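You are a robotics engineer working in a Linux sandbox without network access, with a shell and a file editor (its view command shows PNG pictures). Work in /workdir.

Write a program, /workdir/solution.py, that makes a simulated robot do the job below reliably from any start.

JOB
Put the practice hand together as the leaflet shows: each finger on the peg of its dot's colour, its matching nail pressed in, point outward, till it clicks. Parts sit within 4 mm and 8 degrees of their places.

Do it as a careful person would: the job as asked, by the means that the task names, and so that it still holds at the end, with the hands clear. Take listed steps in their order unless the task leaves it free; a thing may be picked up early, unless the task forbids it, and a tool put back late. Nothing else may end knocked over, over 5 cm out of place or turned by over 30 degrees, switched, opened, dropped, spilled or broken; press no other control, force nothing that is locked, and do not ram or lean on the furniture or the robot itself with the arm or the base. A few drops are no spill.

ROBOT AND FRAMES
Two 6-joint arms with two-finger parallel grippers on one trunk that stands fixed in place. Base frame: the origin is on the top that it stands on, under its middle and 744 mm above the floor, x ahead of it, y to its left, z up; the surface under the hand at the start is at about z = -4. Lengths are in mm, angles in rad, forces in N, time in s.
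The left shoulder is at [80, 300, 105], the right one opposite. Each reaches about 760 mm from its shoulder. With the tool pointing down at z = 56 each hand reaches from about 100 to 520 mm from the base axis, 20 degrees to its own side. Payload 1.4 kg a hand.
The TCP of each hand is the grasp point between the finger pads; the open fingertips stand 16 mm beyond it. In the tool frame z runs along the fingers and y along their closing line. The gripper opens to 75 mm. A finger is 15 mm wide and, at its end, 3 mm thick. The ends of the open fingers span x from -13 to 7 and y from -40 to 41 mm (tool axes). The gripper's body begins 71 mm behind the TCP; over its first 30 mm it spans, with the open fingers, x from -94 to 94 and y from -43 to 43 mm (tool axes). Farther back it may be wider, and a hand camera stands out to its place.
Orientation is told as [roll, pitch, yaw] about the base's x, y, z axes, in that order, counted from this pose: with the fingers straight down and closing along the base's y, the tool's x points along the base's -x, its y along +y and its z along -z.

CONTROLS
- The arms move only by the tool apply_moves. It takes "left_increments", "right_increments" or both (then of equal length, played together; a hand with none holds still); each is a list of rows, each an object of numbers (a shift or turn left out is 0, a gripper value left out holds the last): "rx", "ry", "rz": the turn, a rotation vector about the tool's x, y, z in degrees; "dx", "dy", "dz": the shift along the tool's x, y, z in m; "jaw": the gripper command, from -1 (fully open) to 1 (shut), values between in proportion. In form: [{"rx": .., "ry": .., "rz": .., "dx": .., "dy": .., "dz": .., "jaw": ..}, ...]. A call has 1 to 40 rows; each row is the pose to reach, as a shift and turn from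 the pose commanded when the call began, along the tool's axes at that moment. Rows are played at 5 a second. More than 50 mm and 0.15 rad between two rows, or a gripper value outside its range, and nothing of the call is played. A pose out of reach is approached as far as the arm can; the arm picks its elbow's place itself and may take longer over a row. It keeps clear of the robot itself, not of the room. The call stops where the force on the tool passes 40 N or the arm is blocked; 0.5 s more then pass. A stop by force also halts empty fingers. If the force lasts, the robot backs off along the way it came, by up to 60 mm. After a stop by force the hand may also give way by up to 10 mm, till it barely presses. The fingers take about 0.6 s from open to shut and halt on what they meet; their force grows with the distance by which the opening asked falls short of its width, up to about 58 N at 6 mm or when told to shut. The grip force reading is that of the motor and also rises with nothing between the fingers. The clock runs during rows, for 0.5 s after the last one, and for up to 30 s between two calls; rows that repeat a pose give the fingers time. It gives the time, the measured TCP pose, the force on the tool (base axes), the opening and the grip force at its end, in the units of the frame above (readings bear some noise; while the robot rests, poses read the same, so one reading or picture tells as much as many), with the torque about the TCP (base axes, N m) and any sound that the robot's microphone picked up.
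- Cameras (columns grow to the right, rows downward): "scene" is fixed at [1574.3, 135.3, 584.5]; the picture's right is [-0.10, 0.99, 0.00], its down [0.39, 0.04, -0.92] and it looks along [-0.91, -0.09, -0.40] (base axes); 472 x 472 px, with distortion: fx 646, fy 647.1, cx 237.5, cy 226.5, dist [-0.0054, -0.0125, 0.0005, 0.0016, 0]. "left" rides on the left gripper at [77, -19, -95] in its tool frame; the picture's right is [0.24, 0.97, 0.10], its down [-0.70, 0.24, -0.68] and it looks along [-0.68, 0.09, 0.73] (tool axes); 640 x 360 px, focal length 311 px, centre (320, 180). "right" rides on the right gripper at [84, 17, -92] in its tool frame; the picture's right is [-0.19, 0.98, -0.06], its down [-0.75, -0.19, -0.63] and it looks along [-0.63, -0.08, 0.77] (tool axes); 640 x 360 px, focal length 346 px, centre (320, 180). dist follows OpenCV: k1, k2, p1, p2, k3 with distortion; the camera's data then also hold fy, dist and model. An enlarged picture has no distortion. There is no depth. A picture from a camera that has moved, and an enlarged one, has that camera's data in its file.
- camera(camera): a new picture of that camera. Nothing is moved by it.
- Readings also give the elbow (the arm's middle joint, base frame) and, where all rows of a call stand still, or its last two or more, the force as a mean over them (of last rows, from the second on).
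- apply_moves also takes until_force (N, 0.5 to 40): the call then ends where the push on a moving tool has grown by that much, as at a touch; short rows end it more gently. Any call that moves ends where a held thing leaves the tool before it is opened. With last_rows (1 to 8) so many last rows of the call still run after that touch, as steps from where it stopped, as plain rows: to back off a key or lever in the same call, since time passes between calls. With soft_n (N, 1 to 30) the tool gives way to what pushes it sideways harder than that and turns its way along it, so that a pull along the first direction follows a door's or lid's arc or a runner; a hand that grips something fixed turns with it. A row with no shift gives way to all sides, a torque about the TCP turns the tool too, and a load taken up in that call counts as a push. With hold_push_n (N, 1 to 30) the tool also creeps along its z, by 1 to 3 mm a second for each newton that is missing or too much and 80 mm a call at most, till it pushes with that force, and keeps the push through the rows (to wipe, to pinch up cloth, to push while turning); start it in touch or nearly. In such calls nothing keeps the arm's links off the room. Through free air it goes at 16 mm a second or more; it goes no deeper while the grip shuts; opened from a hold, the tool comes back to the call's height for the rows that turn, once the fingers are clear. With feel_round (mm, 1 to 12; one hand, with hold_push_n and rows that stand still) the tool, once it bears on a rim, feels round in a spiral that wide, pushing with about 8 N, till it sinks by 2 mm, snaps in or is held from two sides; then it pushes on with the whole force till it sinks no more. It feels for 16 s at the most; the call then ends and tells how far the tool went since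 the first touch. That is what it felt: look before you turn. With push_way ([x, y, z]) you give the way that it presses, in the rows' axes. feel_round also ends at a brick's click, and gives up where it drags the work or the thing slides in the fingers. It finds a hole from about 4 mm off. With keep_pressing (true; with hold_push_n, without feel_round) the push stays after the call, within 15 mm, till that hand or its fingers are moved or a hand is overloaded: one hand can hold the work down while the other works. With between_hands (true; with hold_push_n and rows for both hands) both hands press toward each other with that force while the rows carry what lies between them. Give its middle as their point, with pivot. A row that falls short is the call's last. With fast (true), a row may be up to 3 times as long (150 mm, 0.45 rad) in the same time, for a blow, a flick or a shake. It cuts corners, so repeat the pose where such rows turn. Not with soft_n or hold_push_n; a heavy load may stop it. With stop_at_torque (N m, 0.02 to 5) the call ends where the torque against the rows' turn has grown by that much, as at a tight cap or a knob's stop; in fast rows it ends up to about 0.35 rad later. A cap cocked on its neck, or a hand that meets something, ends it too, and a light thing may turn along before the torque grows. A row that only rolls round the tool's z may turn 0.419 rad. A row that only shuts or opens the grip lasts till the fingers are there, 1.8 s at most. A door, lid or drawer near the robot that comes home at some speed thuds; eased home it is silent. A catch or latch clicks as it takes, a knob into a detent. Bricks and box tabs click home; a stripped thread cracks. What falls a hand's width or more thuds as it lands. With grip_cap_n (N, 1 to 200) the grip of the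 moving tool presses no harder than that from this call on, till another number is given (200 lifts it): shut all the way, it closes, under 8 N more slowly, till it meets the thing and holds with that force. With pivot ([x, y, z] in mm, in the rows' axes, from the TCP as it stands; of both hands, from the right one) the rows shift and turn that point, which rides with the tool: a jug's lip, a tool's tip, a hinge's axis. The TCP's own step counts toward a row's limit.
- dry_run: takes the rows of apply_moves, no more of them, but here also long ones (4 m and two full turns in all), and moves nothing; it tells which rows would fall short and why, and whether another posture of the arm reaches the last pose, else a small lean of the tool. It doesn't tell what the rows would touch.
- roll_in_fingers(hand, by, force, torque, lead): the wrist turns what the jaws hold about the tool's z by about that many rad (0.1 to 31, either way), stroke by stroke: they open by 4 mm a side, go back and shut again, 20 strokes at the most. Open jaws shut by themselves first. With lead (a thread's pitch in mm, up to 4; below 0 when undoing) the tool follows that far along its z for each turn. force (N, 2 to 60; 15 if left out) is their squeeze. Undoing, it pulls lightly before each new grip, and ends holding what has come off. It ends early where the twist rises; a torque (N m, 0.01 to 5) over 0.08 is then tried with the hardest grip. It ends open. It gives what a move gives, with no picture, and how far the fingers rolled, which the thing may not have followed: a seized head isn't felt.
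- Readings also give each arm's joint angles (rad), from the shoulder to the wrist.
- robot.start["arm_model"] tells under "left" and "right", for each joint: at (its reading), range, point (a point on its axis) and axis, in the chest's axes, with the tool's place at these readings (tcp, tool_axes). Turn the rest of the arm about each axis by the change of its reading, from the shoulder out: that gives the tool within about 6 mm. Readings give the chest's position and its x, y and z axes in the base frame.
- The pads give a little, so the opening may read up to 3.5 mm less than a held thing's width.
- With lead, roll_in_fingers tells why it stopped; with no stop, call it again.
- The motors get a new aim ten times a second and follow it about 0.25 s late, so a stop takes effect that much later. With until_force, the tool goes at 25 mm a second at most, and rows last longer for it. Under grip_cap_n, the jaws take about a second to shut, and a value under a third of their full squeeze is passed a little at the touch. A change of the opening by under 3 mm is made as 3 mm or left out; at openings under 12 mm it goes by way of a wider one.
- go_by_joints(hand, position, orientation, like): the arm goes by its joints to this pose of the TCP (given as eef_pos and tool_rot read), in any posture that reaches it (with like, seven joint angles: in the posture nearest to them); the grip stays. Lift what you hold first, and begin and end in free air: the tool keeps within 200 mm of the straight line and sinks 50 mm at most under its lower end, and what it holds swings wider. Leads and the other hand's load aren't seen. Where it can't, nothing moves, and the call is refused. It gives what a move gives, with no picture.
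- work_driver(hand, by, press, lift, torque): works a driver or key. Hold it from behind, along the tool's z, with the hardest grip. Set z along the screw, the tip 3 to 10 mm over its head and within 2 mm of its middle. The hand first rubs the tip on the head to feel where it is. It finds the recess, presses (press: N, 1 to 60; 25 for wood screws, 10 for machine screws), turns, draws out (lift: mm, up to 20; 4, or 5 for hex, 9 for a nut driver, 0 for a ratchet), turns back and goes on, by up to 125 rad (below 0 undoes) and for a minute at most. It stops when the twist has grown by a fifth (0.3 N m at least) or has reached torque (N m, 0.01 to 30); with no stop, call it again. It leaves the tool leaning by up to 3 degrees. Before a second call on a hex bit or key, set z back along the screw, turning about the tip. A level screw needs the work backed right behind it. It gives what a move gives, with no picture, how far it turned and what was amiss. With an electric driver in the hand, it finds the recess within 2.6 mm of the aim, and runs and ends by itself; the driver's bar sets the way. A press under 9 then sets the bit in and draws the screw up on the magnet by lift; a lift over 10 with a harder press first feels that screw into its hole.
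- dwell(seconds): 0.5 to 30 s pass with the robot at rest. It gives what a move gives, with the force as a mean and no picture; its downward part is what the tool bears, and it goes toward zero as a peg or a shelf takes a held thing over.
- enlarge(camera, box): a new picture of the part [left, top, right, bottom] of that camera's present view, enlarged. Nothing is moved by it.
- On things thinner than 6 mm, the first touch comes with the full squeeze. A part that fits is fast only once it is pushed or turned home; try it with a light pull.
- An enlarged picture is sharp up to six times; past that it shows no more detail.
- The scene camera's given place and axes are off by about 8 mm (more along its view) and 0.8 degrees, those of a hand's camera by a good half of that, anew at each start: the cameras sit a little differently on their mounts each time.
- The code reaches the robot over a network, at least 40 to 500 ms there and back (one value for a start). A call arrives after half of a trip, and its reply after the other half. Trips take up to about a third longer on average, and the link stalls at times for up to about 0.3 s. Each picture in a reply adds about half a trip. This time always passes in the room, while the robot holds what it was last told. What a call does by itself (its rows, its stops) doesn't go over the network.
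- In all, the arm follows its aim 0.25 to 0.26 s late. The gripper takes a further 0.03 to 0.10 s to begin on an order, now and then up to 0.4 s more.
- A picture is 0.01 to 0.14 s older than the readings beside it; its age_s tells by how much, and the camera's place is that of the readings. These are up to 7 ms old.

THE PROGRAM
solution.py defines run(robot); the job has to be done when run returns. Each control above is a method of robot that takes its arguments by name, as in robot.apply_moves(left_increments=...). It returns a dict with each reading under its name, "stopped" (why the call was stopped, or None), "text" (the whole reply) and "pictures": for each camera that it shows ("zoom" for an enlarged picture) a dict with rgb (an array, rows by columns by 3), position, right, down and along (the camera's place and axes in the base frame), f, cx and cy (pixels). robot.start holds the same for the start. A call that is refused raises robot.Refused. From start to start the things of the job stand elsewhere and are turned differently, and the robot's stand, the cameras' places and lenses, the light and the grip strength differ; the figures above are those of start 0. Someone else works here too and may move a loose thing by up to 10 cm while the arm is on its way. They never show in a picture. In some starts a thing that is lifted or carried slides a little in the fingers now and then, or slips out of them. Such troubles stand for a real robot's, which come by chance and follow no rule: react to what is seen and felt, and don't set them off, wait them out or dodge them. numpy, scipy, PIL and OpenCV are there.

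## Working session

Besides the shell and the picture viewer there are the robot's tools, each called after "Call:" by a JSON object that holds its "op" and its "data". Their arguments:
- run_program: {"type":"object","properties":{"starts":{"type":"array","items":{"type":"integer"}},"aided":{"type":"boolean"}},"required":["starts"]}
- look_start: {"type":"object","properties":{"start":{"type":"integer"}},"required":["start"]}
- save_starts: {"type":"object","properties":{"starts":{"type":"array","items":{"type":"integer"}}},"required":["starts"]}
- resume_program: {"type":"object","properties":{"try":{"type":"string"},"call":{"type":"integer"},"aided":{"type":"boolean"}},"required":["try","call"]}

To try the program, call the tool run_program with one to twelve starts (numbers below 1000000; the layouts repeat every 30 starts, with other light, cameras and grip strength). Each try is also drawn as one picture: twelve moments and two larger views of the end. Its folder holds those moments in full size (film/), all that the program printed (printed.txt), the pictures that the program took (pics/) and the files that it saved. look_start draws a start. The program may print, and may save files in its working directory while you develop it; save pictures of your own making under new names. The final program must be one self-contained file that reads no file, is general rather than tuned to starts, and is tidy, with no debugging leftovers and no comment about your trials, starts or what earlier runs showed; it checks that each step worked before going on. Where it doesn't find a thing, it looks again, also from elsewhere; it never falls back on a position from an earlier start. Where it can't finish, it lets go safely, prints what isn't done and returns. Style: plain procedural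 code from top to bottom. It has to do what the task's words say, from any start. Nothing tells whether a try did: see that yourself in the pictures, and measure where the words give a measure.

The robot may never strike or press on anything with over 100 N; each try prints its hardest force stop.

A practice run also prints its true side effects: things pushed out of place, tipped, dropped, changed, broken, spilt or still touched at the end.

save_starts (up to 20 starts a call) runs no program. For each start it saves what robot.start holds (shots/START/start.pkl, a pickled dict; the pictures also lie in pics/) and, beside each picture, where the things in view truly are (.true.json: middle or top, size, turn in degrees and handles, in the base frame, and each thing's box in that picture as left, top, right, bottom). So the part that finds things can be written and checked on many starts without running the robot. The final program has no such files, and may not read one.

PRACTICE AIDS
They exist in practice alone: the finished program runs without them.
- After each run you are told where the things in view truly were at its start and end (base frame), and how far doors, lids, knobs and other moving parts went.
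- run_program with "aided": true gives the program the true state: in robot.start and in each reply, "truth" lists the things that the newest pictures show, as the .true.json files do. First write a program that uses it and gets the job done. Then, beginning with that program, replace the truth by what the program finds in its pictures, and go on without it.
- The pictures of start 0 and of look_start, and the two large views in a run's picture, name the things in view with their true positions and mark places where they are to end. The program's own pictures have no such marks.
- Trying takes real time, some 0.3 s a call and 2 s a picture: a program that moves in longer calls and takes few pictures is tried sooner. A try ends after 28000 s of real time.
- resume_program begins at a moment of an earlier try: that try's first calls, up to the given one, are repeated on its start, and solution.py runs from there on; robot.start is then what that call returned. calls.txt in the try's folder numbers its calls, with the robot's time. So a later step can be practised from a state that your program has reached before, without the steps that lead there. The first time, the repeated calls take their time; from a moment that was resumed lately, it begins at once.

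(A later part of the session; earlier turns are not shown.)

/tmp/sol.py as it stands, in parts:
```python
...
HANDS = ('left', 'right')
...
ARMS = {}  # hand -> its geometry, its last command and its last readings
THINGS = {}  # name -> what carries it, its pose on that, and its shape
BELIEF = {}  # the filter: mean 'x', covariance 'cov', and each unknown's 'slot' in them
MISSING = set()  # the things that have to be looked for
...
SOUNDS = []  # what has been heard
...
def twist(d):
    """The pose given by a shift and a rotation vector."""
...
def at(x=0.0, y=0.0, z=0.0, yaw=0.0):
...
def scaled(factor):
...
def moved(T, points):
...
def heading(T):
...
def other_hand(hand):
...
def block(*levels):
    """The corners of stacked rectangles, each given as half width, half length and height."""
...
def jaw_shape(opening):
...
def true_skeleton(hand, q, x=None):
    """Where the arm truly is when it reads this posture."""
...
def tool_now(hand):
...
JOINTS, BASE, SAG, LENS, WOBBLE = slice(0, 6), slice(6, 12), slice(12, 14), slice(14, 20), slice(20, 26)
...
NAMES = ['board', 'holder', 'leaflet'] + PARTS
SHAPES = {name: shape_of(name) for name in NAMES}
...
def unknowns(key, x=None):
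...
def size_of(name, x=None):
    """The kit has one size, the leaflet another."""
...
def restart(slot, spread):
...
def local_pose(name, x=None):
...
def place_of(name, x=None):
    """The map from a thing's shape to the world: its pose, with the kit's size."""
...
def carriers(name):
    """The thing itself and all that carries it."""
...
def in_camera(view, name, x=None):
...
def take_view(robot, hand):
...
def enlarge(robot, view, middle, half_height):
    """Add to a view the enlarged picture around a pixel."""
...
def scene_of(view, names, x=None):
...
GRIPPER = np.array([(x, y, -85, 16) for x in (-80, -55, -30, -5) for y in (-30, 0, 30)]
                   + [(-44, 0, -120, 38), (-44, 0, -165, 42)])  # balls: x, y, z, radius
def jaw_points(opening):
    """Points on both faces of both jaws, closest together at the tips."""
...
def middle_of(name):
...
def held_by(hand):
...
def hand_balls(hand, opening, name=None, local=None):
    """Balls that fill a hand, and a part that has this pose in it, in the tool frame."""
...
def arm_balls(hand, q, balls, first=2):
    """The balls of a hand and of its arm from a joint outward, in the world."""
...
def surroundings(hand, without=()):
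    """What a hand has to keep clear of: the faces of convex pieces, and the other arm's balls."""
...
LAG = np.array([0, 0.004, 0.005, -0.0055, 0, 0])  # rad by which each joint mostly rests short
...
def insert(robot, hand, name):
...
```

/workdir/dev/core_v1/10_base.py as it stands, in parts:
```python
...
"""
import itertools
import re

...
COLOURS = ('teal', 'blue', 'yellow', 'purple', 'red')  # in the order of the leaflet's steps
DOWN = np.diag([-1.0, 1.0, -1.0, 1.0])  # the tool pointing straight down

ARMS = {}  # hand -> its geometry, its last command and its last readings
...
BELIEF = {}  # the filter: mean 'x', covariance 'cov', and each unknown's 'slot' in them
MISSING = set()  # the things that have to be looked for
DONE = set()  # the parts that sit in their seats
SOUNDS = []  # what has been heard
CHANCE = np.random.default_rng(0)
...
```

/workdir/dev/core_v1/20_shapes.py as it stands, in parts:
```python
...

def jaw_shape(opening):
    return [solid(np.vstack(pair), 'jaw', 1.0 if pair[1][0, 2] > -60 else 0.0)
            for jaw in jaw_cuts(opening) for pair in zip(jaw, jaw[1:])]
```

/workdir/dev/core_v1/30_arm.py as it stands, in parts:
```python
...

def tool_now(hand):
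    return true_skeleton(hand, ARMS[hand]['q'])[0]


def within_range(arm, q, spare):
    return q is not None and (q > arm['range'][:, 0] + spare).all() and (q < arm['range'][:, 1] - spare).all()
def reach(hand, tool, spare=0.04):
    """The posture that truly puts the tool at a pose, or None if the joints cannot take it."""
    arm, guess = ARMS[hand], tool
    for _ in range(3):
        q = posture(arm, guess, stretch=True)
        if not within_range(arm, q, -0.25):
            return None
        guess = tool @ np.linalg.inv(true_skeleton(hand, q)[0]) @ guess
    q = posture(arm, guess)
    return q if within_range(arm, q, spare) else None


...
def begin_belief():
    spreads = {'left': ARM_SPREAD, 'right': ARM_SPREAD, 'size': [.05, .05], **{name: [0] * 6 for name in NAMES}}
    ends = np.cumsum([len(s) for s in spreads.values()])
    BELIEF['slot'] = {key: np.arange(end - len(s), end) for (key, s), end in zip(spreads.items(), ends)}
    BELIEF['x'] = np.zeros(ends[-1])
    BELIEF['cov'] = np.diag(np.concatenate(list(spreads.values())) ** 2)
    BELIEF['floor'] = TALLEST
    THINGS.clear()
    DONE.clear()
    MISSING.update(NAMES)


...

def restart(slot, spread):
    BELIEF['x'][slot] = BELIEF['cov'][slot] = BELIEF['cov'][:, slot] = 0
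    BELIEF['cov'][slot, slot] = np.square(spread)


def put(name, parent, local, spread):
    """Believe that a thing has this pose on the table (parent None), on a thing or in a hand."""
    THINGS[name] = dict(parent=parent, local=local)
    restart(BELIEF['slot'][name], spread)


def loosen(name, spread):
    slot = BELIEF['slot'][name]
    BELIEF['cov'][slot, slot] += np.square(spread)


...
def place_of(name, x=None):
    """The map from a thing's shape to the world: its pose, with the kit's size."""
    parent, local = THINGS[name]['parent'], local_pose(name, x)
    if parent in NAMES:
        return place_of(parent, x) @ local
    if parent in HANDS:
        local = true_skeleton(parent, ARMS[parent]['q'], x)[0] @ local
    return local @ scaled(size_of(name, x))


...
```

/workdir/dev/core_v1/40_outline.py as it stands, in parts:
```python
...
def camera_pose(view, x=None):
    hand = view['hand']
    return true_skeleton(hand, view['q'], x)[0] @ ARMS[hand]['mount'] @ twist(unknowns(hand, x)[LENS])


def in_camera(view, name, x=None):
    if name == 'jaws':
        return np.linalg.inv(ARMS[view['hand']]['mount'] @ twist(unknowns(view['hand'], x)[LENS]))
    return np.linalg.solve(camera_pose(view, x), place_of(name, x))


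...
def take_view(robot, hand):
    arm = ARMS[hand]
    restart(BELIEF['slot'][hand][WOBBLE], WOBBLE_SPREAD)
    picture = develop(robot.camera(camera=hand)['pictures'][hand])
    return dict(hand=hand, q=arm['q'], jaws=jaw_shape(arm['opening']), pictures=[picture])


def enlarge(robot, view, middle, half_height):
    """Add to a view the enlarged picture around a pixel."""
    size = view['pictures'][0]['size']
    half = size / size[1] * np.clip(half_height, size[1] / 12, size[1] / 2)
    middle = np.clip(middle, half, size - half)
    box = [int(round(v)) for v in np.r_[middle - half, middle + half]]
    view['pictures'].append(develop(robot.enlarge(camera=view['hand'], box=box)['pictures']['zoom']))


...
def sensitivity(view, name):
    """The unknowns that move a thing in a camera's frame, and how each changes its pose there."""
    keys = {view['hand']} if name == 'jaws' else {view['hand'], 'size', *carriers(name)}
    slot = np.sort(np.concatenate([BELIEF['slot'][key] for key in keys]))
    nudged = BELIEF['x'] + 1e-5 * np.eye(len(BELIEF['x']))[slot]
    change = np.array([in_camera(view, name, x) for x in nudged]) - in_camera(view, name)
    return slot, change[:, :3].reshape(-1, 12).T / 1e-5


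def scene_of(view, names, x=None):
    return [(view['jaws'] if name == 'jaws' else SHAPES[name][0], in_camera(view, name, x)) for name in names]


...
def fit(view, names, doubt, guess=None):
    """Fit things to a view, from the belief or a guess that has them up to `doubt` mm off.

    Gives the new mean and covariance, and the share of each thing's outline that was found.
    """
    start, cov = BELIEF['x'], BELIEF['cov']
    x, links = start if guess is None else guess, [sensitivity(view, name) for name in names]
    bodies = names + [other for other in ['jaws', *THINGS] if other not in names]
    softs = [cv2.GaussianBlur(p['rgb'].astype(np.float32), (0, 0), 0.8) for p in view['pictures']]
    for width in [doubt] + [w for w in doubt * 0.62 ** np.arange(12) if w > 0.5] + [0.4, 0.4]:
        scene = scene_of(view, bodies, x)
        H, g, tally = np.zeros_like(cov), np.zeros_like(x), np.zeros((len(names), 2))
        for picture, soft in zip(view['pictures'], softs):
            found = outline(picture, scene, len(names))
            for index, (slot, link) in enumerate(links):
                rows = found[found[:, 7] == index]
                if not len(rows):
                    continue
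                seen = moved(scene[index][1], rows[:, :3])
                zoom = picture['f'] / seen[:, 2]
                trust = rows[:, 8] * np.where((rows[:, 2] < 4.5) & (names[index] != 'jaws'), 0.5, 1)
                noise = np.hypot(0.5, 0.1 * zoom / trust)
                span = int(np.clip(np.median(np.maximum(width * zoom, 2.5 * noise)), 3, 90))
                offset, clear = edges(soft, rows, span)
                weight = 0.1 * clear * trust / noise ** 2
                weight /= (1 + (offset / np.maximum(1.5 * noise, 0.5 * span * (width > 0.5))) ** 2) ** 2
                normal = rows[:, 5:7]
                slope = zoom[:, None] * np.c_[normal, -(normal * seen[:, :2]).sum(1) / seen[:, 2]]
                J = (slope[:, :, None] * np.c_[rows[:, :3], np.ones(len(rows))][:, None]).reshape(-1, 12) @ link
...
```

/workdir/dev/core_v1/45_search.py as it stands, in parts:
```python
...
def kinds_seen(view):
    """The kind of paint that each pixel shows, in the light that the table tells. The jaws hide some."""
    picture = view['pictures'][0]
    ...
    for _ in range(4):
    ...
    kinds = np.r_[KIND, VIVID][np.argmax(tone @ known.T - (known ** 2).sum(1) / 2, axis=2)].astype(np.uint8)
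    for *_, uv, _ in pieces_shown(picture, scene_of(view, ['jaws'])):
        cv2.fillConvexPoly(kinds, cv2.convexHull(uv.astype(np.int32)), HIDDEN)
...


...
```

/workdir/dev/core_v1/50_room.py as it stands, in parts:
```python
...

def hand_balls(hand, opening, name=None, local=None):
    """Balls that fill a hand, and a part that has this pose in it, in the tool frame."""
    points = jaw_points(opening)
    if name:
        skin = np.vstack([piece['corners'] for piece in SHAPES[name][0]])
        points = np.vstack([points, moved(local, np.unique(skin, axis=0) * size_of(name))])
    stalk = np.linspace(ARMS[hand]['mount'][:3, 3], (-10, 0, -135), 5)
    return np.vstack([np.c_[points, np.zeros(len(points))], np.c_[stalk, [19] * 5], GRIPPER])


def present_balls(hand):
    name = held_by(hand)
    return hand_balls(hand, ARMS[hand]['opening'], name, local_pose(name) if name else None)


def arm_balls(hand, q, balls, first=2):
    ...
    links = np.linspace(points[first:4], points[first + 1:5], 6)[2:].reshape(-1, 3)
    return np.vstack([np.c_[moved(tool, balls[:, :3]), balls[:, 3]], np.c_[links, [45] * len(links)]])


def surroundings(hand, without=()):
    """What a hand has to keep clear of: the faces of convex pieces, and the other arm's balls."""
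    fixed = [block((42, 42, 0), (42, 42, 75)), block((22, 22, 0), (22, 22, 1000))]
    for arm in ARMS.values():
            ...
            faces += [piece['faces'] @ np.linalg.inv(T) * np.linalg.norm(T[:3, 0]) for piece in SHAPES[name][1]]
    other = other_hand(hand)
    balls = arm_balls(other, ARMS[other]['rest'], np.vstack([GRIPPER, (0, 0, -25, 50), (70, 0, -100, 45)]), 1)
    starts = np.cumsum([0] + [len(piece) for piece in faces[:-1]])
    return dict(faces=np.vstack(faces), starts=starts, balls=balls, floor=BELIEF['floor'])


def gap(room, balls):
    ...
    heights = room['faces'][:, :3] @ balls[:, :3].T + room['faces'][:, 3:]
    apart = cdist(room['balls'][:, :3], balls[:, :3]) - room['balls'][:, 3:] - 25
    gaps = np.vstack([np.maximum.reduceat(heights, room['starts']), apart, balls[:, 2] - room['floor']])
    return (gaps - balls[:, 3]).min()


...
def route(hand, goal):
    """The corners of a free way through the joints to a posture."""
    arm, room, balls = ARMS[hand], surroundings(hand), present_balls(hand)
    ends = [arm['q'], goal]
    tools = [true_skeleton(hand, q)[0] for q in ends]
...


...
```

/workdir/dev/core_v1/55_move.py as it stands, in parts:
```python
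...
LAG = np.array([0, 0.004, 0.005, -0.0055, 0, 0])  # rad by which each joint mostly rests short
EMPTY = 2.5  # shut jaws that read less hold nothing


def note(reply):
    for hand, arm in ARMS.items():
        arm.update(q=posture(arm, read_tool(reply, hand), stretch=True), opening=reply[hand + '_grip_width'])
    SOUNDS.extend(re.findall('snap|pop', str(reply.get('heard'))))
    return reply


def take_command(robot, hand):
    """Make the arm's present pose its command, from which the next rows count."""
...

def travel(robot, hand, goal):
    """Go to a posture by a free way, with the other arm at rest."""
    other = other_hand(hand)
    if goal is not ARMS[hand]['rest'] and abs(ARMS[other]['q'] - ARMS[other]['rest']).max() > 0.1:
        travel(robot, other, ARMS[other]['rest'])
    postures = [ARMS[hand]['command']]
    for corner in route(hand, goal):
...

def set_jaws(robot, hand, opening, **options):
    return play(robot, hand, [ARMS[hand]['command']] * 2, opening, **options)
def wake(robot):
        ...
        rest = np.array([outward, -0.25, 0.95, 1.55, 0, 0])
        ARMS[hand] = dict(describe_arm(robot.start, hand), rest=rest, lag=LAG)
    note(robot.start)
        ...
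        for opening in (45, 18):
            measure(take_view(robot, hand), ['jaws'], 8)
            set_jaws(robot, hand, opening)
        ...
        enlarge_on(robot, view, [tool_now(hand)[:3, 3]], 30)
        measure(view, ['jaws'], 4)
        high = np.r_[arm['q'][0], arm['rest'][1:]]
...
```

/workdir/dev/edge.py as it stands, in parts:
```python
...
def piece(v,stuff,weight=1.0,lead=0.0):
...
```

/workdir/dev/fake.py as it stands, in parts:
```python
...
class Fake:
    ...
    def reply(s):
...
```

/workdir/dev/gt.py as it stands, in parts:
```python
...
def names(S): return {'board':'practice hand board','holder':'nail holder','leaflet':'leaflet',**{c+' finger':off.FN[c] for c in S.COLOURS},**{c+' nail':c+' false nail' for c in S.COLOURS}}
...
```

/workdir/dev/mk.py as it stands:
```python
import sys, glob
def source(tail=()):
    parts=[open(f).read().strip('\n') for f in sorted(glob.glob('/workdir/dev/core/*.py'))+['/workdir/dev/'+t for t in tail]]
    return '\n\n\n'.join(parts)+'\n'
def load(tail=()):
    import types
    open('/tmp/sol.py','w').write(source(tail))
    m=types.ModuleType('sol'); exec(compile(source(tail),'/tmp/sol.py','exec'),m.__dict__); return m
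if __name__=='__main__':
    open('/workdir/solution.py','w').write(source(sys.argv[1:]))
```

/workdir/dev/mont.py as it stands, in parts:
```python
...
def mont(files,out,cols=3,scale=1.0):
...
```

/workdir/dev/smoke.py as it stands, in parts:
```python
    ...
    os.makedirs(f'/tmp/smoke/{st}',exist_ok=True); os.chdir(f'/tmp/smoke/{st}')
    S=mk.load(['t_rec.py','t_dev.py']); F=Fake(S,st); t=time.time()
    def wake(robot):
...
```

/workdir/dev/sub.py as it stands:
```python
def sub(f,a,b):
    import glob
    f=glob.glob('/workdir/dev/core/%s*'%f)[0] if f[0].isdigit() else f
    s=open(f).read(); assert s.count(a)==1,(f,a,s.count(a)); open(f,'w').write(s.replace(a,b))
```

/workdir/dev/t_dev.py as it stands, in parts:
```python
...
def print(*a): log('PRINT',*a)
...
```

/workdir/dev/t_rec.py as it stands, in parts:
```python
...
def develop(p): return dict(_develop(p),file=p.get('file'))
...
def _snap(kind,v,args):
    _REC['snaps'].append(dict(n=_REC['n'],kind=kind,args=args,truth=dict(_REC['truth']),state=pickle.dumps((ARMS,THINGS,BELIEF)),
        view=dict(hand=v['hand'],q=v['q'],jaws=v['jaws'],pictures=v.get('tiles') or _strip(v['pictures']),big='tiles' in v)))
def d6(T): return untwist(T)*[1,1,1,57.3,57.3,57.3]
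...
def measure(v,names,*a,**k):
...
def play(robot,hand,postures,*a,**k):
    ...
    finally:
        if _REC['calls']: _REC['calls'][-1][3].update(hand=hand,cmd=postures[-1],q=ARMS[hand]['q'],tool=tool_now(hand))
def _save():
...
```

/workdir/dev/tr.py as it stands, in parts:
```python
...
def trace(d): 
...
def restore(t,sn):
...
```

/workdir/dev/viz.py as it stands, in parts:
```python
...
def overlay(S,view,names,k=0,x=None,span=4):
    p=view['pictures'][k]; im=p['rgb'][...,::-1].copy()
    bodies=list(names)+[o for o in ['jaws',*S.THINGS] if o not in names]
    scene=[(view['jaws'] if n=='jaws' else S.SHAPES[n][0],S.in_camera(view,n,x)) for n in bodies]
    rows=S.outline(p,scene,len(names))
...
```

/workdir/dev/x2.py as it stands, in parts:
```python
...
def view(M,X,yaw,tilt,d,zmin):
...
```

Call:
{"op": "run_program", "data": {"starts": [0,3,27], "aided": true}}

```text
start 0: the program ran to its end; ended at 225 s after 233 calls; force stops 0; side effects: none; picture: runs/020_start0/film.png
truly, at the start (base frame, mm): practice hand board middle [409.0, 93.0, 21.0], turned 30.0 degrees; practice thumb middle [602.0, -81.0, 5.0], turned 118.0 degrees; practice index finger middle [396.0, -149.0, 5.0], turned 17.0 degrees; practice middle finger middle [763.0, -98.0, 5.0], turned 114.0 degrees; practice ring finger middle [588.0, -211.0, 5.0], turned -71.0 degrees; practice little finger middle [715.0, -202.0, 5.0], turned 18.0 degrees; red false nail middle [174.0, -19.0, 13.0], turned 173.0 degrees; yellow false nail middle [165.0, -87.0, 13.0], turned 173.0 degrees; teal false nail middle [182.0, 48.0, 13.0], turned 173.0 degrees; blue false nail middle [126.0, -48.0, 13.0], turned 173.0 degrees; purple false nail middle [134.0, 20.0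, 13.0], turned 173.0 degrees; leaflet middle [444.0, -374.0, 123.0], turned 175.0 degrees; nail holder middle [151.0, -21.0, 4.0], turned 173.0 degrees
truly, at the end (base frame, mm): practice hand board middle [409.0, 93.0, 21.0], turned 30.0 degrees; practice thumb middle [594.0, -86.0, 5.0], turned 116.0 degrees; practice index finger middle [396.0, -149.0, 5.0], turned 17.0 degrees; practice middle finger middle [764.0, -98.0, 5.0], turned 114.0 degrees; practice ring finger middle [557.0, -198.0, 5.0], turned -70.0 degrees; practice little finger middle [718.0, -201.0, 5.0], turned 18.0 degrees; red false nail middle [174.0, -19.0, 13.0], turned 173.0 degrees; yellow false nail middle [165.0, -87.0, 13.0], turned 173.0 degrees; teal false nail middle [182.0, 48.0, 13.0], turned 173.0 degrees; blue false nail middle [126.0, -48.0, 13.0], turned 173.0 degrees; purple false nail middle [134.0, 20.0, 13.0], turned 173.0 degrees; leaflet middle [444.0, -374.0, 123.0], turned 175.0 degrees
['teal finger', 'blue finger', 'yellow finger', 'purple finger', 'red finger', 'teal nail', 'blue nail', 'yellow nail', 'purple nail', 'red nail'] 233 calls 207 s

start 3: the program ran to its end; ended at 146 s after 169 calls; force stops 0; side effects: none; picture: runs/020_start3/film.png
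truly, at the start (base frame, mm): practice hand board middle [375.0, -111.0, 22.0], turned -13.0 degrees; practice thumb middle [552.0, -222.0, 7.0], turned 123.0 degrees; practice index finger middle [518.0, 117.0, 7.0], turned 27.0 degrees; practice middle finger middle [510.0, 3.0, 7.0], turned 73.0 degrees; practice ring finger middle [587.0, -119.0, 7.0], turned 57.0 degrees; practice little finger middle [677.0, -226.0, 7.0], turned -176.0 degrees; red false nail middle [183.0, -77.0, 14.0], turned -168.0 degrees; yellow false nail middle [197.0, -144.0, 14.0], turned -168.0 degrees; teal false nail middle [169.0, -9.0, 14.0], turned -168.0 degrees; blue false nail middle [146.0, -120.0, 14.0], turned -168.0 degrees; purple false nail middle [132.0, -52.0, 14.0], turned -168.0 degrees; leaflet middle [424.0, -371.0, 121.0], turned 173.0 degrees; nail holder middle [162.0, -86.0, 6.0], turned -168.0 degrees
truly, at the end (base frame, mm): practice hand board middle [375.0, -111.0, 22.0], turned -13.0 degrees; practice thumb middle [552.0, -222.0, 7.0], turned 123.0 degrees; practice index finger middle [518.0, 117.0, 7.0], turned 27.0 degrees; practice middle finger middle [510.0, 3.0, 7.0], turned 73.0 degrees; practice ring finger middle [516.0, -140.0, 7.0], turned 56.0 degrees; practice little finger middle [679.0, -226.0, 7.0], turned -176.0 degrees; red false nail middle [183.0, -77.0, 14.0], turned -168.0 degrees; yellow false nail middle [197.0, -144.0, 14.0], turned -168.0 degrees; teal false nail middle [169.0, -9.0, 14.0], turned -168.0 degrees; blue false nail middle [146.0, -120.0, 14.0], turned -168.0 degrees; purple false nail middle [132.0, -52.0, 14.0], turned -168.0 degrees; leaflet middle [417.0, -380.0, 121.0], turned 171.0 degrees
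['teal finger', 'blue finger', 'yellow finger', 'purple finger', 'red finger', 'teal nail', 'blue nail', 'yellow nail', 'purple nail', 'red nail'] 169 calls 144 s

start 27: the program ran to its end; ended at 244 s after 198 calls; force stops 0; side effects: none; picture: runs/020_start27/film.png
truly, at the start (base frame, mm): practice hand board middle [384.0, -129.0, 19.0], turned 180.0 degrees; practice thumb middle [402.0, 69.0, 3.0], turned -4.0 degrees; practice index finger middle [602.0, -96.0, 3.0], turned 152.0 degrees; practice middle finger middle [684.0, -50.0, 3.0], turned 52.0 degrees; practice ring finger middle [649.0, -197.0, 3.0], turned -100.0 degrees; practice little finger middle [536.0, 180.0, 3.0], turned 28.0 degrees; red false nail middle [227.0, 28.0, 11.0], turned 171.0 degrees; yellow false nail middle [216.0, -41.0, 11.0], turned 171.0 degrees; teal false nail middle [238.0, 97.0, 11.0], turned 171.0 degrees; blue false nail middle [177.0, 1.0, 11.0], turned 171.0 degrees; purple false nail middle [188.0, 70.0, 11.0], turned 171.0 degrees; leaflet middle [362.0, -384.0, 123.0], turned 174.0 degrees; nail holder middle [204.0, 27.0, 2.0], turned 171.0 degrees
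truly, at the end (base frame, mm): practice hand board middle [384.0, -129.0, 19.0], turned 180.0 degrees; practice thumb middle [402.0, 69.0, 3.0], turned -4.0 degrees; practice index finger middle [496.0, -150.0, 3.0], turned 174.0 degrees; practice middle finger middle [602.0, -79.0, 3.0], turned 60.0 degrees; practice ring finger middle [667.0, -181.0, 2.0], turned -38.0 degrees; practice little finger middle [536.0, 180.0, 3.0], turned 28.0 degrees; red false nail middle [227.0, 28.0, 11.0], turned 171.0 degrees; yellow false nail middle [216.0, -41.0, 11.0], turned 171.0 degrees; teal false nail middle [238.0, 97.0, 11.0], turned 171.0 degrees; blue false nail middle [177.0, 1.0, 11.0], turned 171.0 degrees; purple false nail middle [188.0, 70.0, 11.0], turned 171.0 degrees; leaflet middle [362.0, -384.0, 123.0], turned 174.0 degrees
['teal finger', 'blue finger', 'yellow finger', 'purple finger', 'red finger', 'teal nail', 'blue nail', 'yellow nail', 'purple nail', 'red nail'] 198 calls 216 s
```

```bash
cd /workdir && for s in 0 3 27; do echo == $s; grep -E "DRAG|no drag|PRINT|TEXT" runs/020_start$s/log.txt | cut -c1-170; done; grep -A9 "DRAG teal" runs/020_start0/log.txt | cut -c1-130; python3 - <<'E'
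import pickle,numpy as np
t=pickle.load(open('/workdir/runs/020_start3/trace.pkl','rb')); last=None
for n,k,kw,r in t['calls']:
    for x in r.get('truth') or []:
        if x['name']=='leaflet' and x['centre']!=last: last=x['centre']; print(n,k,last,r.get('hand'),np.round(r.get('q',0),2))
E
```

```text
== 0
 110   82.9 DRAG teal finger right 0.8499999999999999 1.5 [ 726.3  -115.7    19.79]
 141  120.0 DRAG blue finger right 0.3 0 [ 552.76 -222.37   11.34]
 170  148.9 DRAG purple finger right 0.7 1.5 [ 703.94 -183.09   19.78]
 201  187.6 DRAG red finger right 0.35 1.5 [579.95 -91.91  19.78]
== 3
 107   74.2 DRAG blue finger right 0.3 1.5 [558.68 -96.56  20.03]
 138  110.3 DRAG purple finger right 0.6499999999999999 1 [ 677.59 -242.15   20.01]
== 27
 106  103.3 DRAG teal finger right 0.7 1.5 [660.31 -24.28  20.3 ]
 136  149.1 DRAG blue finger right 0.39999999999999997 1.5 [ 621.04 -187.91   11.66]
 166  191.0 DRAG yellow finger right 0.35 1.5 [ 592.84 -117.93   20.34]
 110   82.9 DRAG teal finger right 0.8499999999999999 1.5 [ 726.3  -115.7    19.79]
 115   96.6   measure r tef:96  cam [ 1.1  0.1 -0.7] [ 1.9 -1.2 -0.   0.   0.  -0.1]
 118  100.3   lower 10.0 +0 [-0.7 -0.1 -0.7] [ 0.1  0.1 -0.2] lag [  3.   6.   6. -11.  -4.  -8.]
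 119  104.5   press 5 -2.2 [-0.3  0.2 -2.2] [ 0.1 -0.3  0.4] F [0.8, -0.2, 5.3] 3.7  rel 
 122  106.7   press 5 -19.5 [ -3.4  -0.  -19.5] [ 1.6 -0.2  0.5] F [4.9, 1.8, 2.3] 3.7  rel 
 123  108.6   press 5 -19.4 [ -2.9   0.1 -19.4] [ 1.6 -0.4  0.4] F [3.6, 1.3, 2.5] 3.7  rel 
 124  110.4   press 5 -19.3 [ -2.8  -0.5 -19.2] [ 2.  -0.6  0.4] F [3.2, -0.2, 3.1] 3.7  rel 
 125  112.2   press 5 -19.0 [ -4.    0.1 -19. ] [ 2.1 -0.6  0.2] F [3.3, 1.9, 2.0] 3.7  rel 
 126  114.0   press 5 -18.8 [ -4.3  -0.4 -18.8] [ 2.3 -0.6  0.2] F [3.8, 0.8, 2.3] 3.7  rel 
 141  120.0   measure r tef:99  cam [-0.4  0.1 -0.6] [-1.1 -0.2 -0.  -0.   0.   0.1]
1 go_by_joints [424.0, -371.0, 121.0] None 0
149 apply_moves [423.0, -372.0, 121.0] right [ 0.02  0.78  1.08  0.65  0.   -0.9 ]
150 apply_moves [422.0, -374.0, 121.0] right [ 0.02  0.7   1.21  0.59  0.   -0.89]
151 apply_moves [420.0, -376.0, 121.0] right [ 0.02  0.62  1.33  0.55  0.   -0.89]
152 apply_moves [417.0, -379.0, 121.0] right [ 0.01  0.55  1.45  0.51  0.   -0.89]
156 apply_moves [417.0, -380.0, 121.0] right [ 0.01  0.51  1.36  0.65  0.   -0.88]
```

```bash
cd /workdir && python3 - <<'E'
import sys; sys.path.insert(0,'/workdir/dev')
import tr,pickle,numpy as np,cv2
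from mont import mont
S=tr.S
t=tr.trace('020_start3')
sn=[s for s in t['snaps'] if s['n']<=148 and s['kind']=='measure'][-1]
v=tr.restore(t,sn)
T=S.place_of('leaflet'); print(S.moved(T,S.middle_of('leaflet')),np.degrees(S.heading(T)),S.size_of('leaflet'),[x for c in t['calls'][:3] for x in c[3].get('truth',[]) if x['name']=='leaflet'][:1])
F=S.SHAPES['leaflet'][0][0]['faces']@np.linalg.inv(T)*S.size_of('leaflet')
for n in (145,146,149,150,151,152):
    r=[c for c in t['calls'] if c[0]==n][0][3]
    hb=S.hand_balls('right',3); b=S.arm_balls('right',r['q'],hb)
    g=(F[:,:3]@b[:,:3].T+F[:,3:]).max(0)-b[:,3]; i=np.argsort(g)[:3]
    print(n,r['right_wrist_force'],r['right_wrist_torque'],r['tool'][:3,3].round(),[((hb[k] if k<len(hb) else b[k]).round().tolist(),g[k].round(1).item()) for k in i])
t0=tr.trace('020_start0')
a=cv2.imread(t0['files'][120]); b=cv2.imread(t['files'][147]); print(a.shape,b.shape)
mont([a,b],'/workdir/pics/m.png',2,1.4)
E
```

```text
[ 424.63 -364.93  130.49] 173.35150214572414 0.9379478752748764 [{'name': 'leaflet', 'centre': [424.0, -371.0, 121.0], 'size': [392.0, 180.0, 248.0], 'yaw': 173.0, 'tilt': 0, 'foot_top_z': [-3.0, 245.0]}]
145 [-1.5, -0.9, 4.7] [-0.01, -0.1, -0.01] [ 661. -245.   26.] [([-80.0, -30.0, -85.0, 16.0], 7.5), ([-75.0, -31.0, -66.0, 0.0], 19.2), ([-55.0, -30.0, -85.0, 16.0], 19.3)]Traceback (most recent call last):
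  File "<stdin>", line 12, in <module>
KeyError: 'q'
```

View /workdir/pics/m.png

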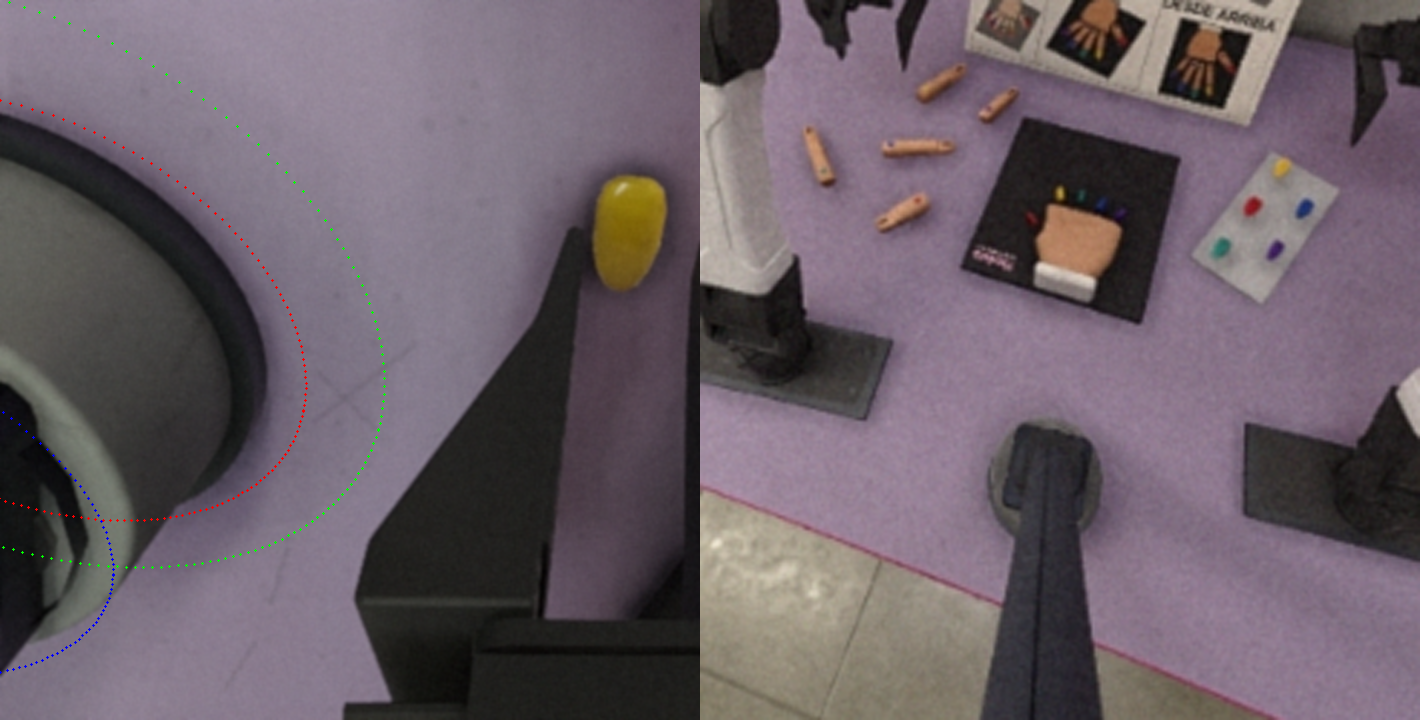

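```bash
cd /workdir && python3 - <<'E'
import sys; sys.path.insert(0,'/workdir/dev')
import tr,pickle,numpy as np,cv2
from mont import mont
S=tr.S
t=tr.trace('020_start3')
sn=[s for s in t['snaps'] if s['n']<=148 and s['kind']=='measure'][-1]
v=tr.restore(t,sn)
T=S.place_of('leaflet')
F=S.SHAPES['leaflet'][0][0]['faces']@np.linalg.inv(T)*S.size_of('leaflet')
for n in (148,149,150,151,152):
    r=[c for c in t['calls'] if c[0]==n][0][3]
    hb=S.hand_balls('right',3); b=S.arm_balls('right',r['q'],hb)
    g=(F[:,:3]@b[:,:3].T+F[:,3:]).max(0)-b[:,3]; i=np.argsort(g)[:2]
    print(n,r['right_wrist_force'],r['right_wrist_torque'],r['tool'][:3,3].round(),[((hb[k] if k<len(hb) else b[k]).round().tolist(),g[k].round(1).item()) for k in i])
E
```

```text
148 [4.1, 1.1, 2.2] [0.02, -0.04, -0.03] [ 647. -247.   17.] [([-80.0, -30.0, -85.0, 16.0], -0.0), ([-75.0, -31.0, -66.0, 0.0], 11.7)]
149 [4.4, 0.8, 2.1] [-0.13, -0.07, -0.04] [ 626. -250.   17.] [([-80.0, -30.0, -85.0, 16.0], -4.0), ([-75.0, -31.0, -66.0, 0.0], 7.6)]
150 [3.2, 1.1, 1.5] [-0.15, 0.01, 0.01] [ 606. -252.   17.] [([-80.0, -30.0, -85.0, 16.0], -6.8), ([-75.0, -31.0, -66.0, 0.0], 4.7)]
151 [3.8, 2.6, 1.3] [-0.13, 0.05, -0.02] [ 585. -254.   17.] [([-80.0, -30.0, -85.0, 16.0], -10.3), ([-75.0, -31.0, -66.0, 0.0], 1.2)]
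152 [3.8, 1.6, 1.3] [-0.17, -0.05, 0.01] [ 565. -256.   17.] [([-80.0, -30.0, -85.0, 16.0], -13.7), ([-75.0, -31.0, -66.0, 0.0], -2.3)]
```

```bash
cd /workdir/dev && python3 - <<'E'
from sub import sub
sub('10','import itertools\n','import functools\nimport itertools\n')
sub('10',"""MISSING = set()  # the things that have to be looked for
DONE = set()  # the parts that sit in their seats
""","""MISSING = {}  # the things that have to be looked for, and how often that was done in vain
DONE = set()  # the parts that sit in their seats
TRIED = []  # the poses that the hands have gone for
""")
sub('10',"DOWN = np.diag([-1.0, 1.0, -1.0, 1.0])  # the tool pointing straight down\n","UP = np.array([0.0, 0.0, 1.0])\nDOWN = np.diag([-1.0, 1.0, -1.0, 1.0])  # the tool pointing straight down\n")
sub('20',"def jaw_shape(opening):","@functools.lru_cache(8)\ndef jaw_shape(opening):")
sub('30','''def tool_now(hand):
    return true_skeleton(hand, ARMS[hand]['q'])[0]


''','')
sub('30','''    arm, guess = ARMS[hand], tool
    for _ in range(3):''','''    arm, guess = ARMS[hand], tool
    if np.linalg.norm(moved(tool, arm['wrist']) - arm['foot']) > arm['out'] + arm['lengths'].sum() + 25:
        return None
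    for _ in range(3):''')
sub('30','''    THINGS.clear()
    DONE.clear()
    MISSING.update(NAMES)''','''    for record in (THINGS, DONE, TRIED, SOUNDS):
        record.clear()
    MISSING.update(dict.fromkeys(NAMES, 0))''')
sub('30','''    restart(BELIEF['slot'][name], spread)


def loosen(name, spread):
    slot = BELIEF['slot'][name]
    BELIEF['cov'][slot, slot] += np.square(spread)
''','''    restart(BELIEF['slot'][name], 0)
    loosen(name, spread)


def loosen(name, spread):
    """Allow for shifts and turns of a thing: in the axes of the tool that holds it, or across, along and up."""
    slot, parent, local = BELIEF['slot'][name], THINGS[name]['parent'], THINGS[name]['local']
    axes = np.kron(np.eye(2), (local if parent in HANDS else at(yaw=-heading(local)) @ local)[:3, :3])
    BELIEF['cov'][np.ix_(slot, slot)] += axes.T * np.square(spread) @ axes
''')
sub('30','''    """The map from a thing's shape to the world: its pose, with the kit's size."""
    parent, local = THINGS[name]['parent'], local_pose(name, x)
    if parent in NAMES:
        return place_of(parent, x) @ local
    if parent in HANDS:
        local = true_skeleton(parent, ARMS[parent]['q'], x)[0] @ local
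    return local @ scaled(size_of(name, x))
''','''    """The map from the shape of a hand or a thing to the world: its pose, with the kit's size."""
    if name in HANDS:
        return true_skeleton(name, ARMS[name]['q'], x)[0]
    parent = THINGS[name]['parent']
    T = place_of(parent, x) @ local_pose(name, x) if parent else local_pose(name, x)
    return T if parent in NAMES else T @ scaled(size_of(name, x))
''')
sub('40','''    if name == 'jaws':
        return np.linalg.inv(ARMS[view['hand']]['mount'] @ twist(unknowns(view['hand'], x)[LENS]))
''','')
sub('40',"""    picture = develop(robot.camera(camera=hand)['pictures'][hand])
    return dict(hand=hand, q=arm['q'], jaws=jaw_shape(arm['opening']), pictures=[picture])""","""    picture = develop(listen(robot.camera(camera=hand))['pictures'][hand])
    return dict(hand=hand, pictures=[picture])""")
sub('40',"""    arm = ARMS[hand]
    restart(""","    restart(")
sub('40',"true_skeleton(hand, view['q'], x)[0] @","place_of(hand, x) @")
sub('40',"develop(robot.enlarge(camera=view['hand'], box=box)['pictures']['zoom'])","develop(listen(robot.enlarge(camera=view['hand'], box=box))['pictures']['zoom'])")
sub('40',"""    keys = {view['hand']} if name == 'jaws' else {view['hand'], 'size', *carriers(name)}
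    slot = np.sort(np.concatenate([BELIEF['slot'][key] for key in keys]))""","""    slot = np.sort(np.concatenate([BELIEF['slot'][key] for key in {view['hand'], 'size', *carriers(name)}]))""")
sub('40',"""    return [(view['jaws'] if name == 'jaws' else SHAPES[name][0], in_camera(view, name, x)) for name in names]""","""    return [(jaw_shape(ARMS[name]['opening']) if name in HANDS else SHAPES[name][0], in_camera(view, name, x))
            for name in names]""")
sub('40',"['jaws', *THINGS]","[*HANDS, *THINGS]")
sub('40',"(names[index] != 'jaws')","(names[index] in NAMES)")
sub('45',"scene_of(view, ['jaws'])","scene_of(view, HANDS)")
sub('t_rec.py',"q=v['q'],jaws=v['jaws'],","")
sub('t_rec.py',"tool=tool_now(hand)","tool=place_of(hand)")
sub('viz.py',"['jaws',*S.THINGS]","[*S.HANDS,*S.THINGS]")
sub('viz.py',"[(view['jaws'] if n=='jaws' else S.SHAPES[n][0],S.in_camera(view,n,x)) for n in bodies]","S.scene_of(view,bodies,x)")

# room
sub('50','''    points = jaw_points(opening)
    if name:
        skin = np.vstack([piece['corners'] for piece in SHAPES[name][0]])
        points = np.vstack([points, moved(local, np.unique(skin, axis=0) * size_of(name))])
    stalk = np.linspace(ARMS[hand]['mount'][:3, 3], (-10, 0, -135), 5)
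    return np.vstack([np.c_[points, np.zeros(len(points))], np.c_[stalk, [19] * 5], GRIPPER])


def present_balls(hand):
    name = held_by(hand)
    return hand_balls(hand, ARMS[hand]['opening'], name, local_pose(name) if name else None)
''','''    points, stalk = jaw_points(opening), np.linspace(ARMS[hand]['mount'][:3, 3], (-10, 0, -135), 5)
    heels = [(-85, side * (opening / 2 + 15), -62, 20) for side in (-1, 1)]
    return np.vstack([np.c_[points, np.maximum(-0.15 * points[:, 2] - 2, 0)], np.c_[stalk, [19] * 5], heels, GRIPPER])


def present_balls(hand):
    """Balls that fill a hand as it is now, and the part that it holds."""
    name, balls = held_by(hand), hand_balls(hand, ARMS[hand]['opening'])
    if name is None:
        return balls
    skin = np.unique(np.vstack([piece['corners'] for piece in SHAPES[name][0]]), axis=0)
    return np.vstack([balls, np.c_[moved(local_pose(name), skin * size_of(name)), np.zeros(len(skin))]])


def placed(T, balls):
    return np.c_[moved(T, balls[:, :3]), balls[:, 3]]


def apart(balls, others):
    return (cdist(balls[:, :3], others[:, :3]) - balls[:, 3:] - others[:, 3]).min()
''')
sub('50','''def hand_balls(hand, opening, name=None, local=None):
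    """Balls that fill a hand, and a part that has this pose in it, in the tool frame."""''','''def hand_balls(hand, opening):
    """Balls that fill a hand, in the tool frame."""''')
sub('50',"np.vstack([np.c_[moved(tool, balls[:, :3]), balls[:, 3]], np.c_[links","np.vstack([placed(tool, balls), np.c_[links")
sub('50','''def surroundings(hand, without=()):''','''def surroundings(hand, without=(), parked=True):''')
sub('50',"block((42, 42, 0), (42, 42, 75))","block((50, 50, 0), (42, 42, 75))")
sub('50','''    other = other_hand(hand)
    balls = arm_balls(other, ARMS[other]['rest'], np.vstack([GRIPPER, (0, 0, -25, 50), (70, 0, -100, 45)]), 1)
''','''    other, roughly = other_hand(hand), np.vstack([GRIPPER, (0, 0, -25, 50), (70, 0, -100, 45)])
    balls = arm_balls(other, ARMS[other]['rest' if parked else 'q'], roughly, 1)
''')
sub('50','''    apart = cdist(room['balls'][:, :3], balls[:, :3]) - room['balls'][:, 3:] - 25
    gaps = np.vstack([np.maximum.reduceat(heights, room['starts']), apart, balls[:, 2] - room['floor']])
    return (gaps - balls[:, 3]).min()''','''    gaps = np.vstack([np.maximum.reduceat(heights, room['starts']), balls[:, 2] - room['floor']])
    return min((gaps - balls[:, 3]).min(), apart(room['balls'], balls) - 25)''')
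sub('50',"""ARMS[hand], surroundings(hand), present_balls(hand)
    ends""","""ARMS[hand], surroundings(hand, parked=False), present_balls(hand)
    ends""")

# move
sub('55',"EMPTY = 2.5","EMPTY = 1.0")
sub('55','''def note(reply):''','''def listen(reply):
    SOUNDS.extend(re.findall('snap|pop', str(reply.get('heard'))))
    return reply


def note(reply):''')
sub('55','''    SOUNDS.extend(re.findall('snap|pop', str(reply.get('heard'))))
    return reply


def take_command''','''    return listen(reply)


def take_command''')
sub('55','''def travel(robot, hand, goal):
    """Go to a posture by a free way, with the other arm at rest."""
    other = other_hand(hand)
    if goal is not ARMS[hand]['rest'] and abs(ARMS[other]['q'] - ARMS[other]['rest']).max() > 0.1:
        travel(robot, other, ARMS[other]['rest'])
    postures''','''def go(robot, hand, goal):
    """Go to a posture by a free way."""
    postures''')
sub('55','''def set_jaws(''','''def park(robot, hand):
    if abs(ARMS[hand]['q'] - ARMS[hand]['rest']).max() > 0.1:
        go(robot, hand, ARMS[hand]['rest'])


def travel(robot, hand, goal):
    park(robot, other_hand(hand))
    go(robot, hand, goal)


def set_jaws(''')
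sub('55',"rest=rest, lag=LAG)","rest=rest, lag=LAG, way_out=None)")
sub('55',"measure(take_view(robot, hand), ['jaws'], 8)","measure(take_view(robot, hand), [hand], 8)")
sub('55',"measure(view, ['jaws'], 4)","measure(view, [hand], 4)")
E
sed -i 's/tool_now(/place_of(/g' core/*.py t_dev.py
grep -h -E "TEXT" /workdir/runs/01[5-9]*/log.txt | sed -E 's/^ *[0-9]+ +[0-9.]+ //' | cut -c1-260 | sort | uniq -c | sort -rn | head
```

```text
     68 TEXT ['heard: snap'] None
      3 TEXT ['heard: thud'] None
      2 TEXT ['heard: pop'] None
      1 TEXT ['stopped in row 5 (left hand): the held thing left the tool; the commanded pose is now the measured one'] stopped in row 5 (left hand): the held thing left the tool; the commanded pose is now the measured one
      1 TEXT ['heard: thud', 'stopped in row 24 (right hand): the held thing left the tool; the commanded pose is now the measured one'] stopped in row 24 (right hand): the held thing left the tool; the commanded pose is now the measured one
```

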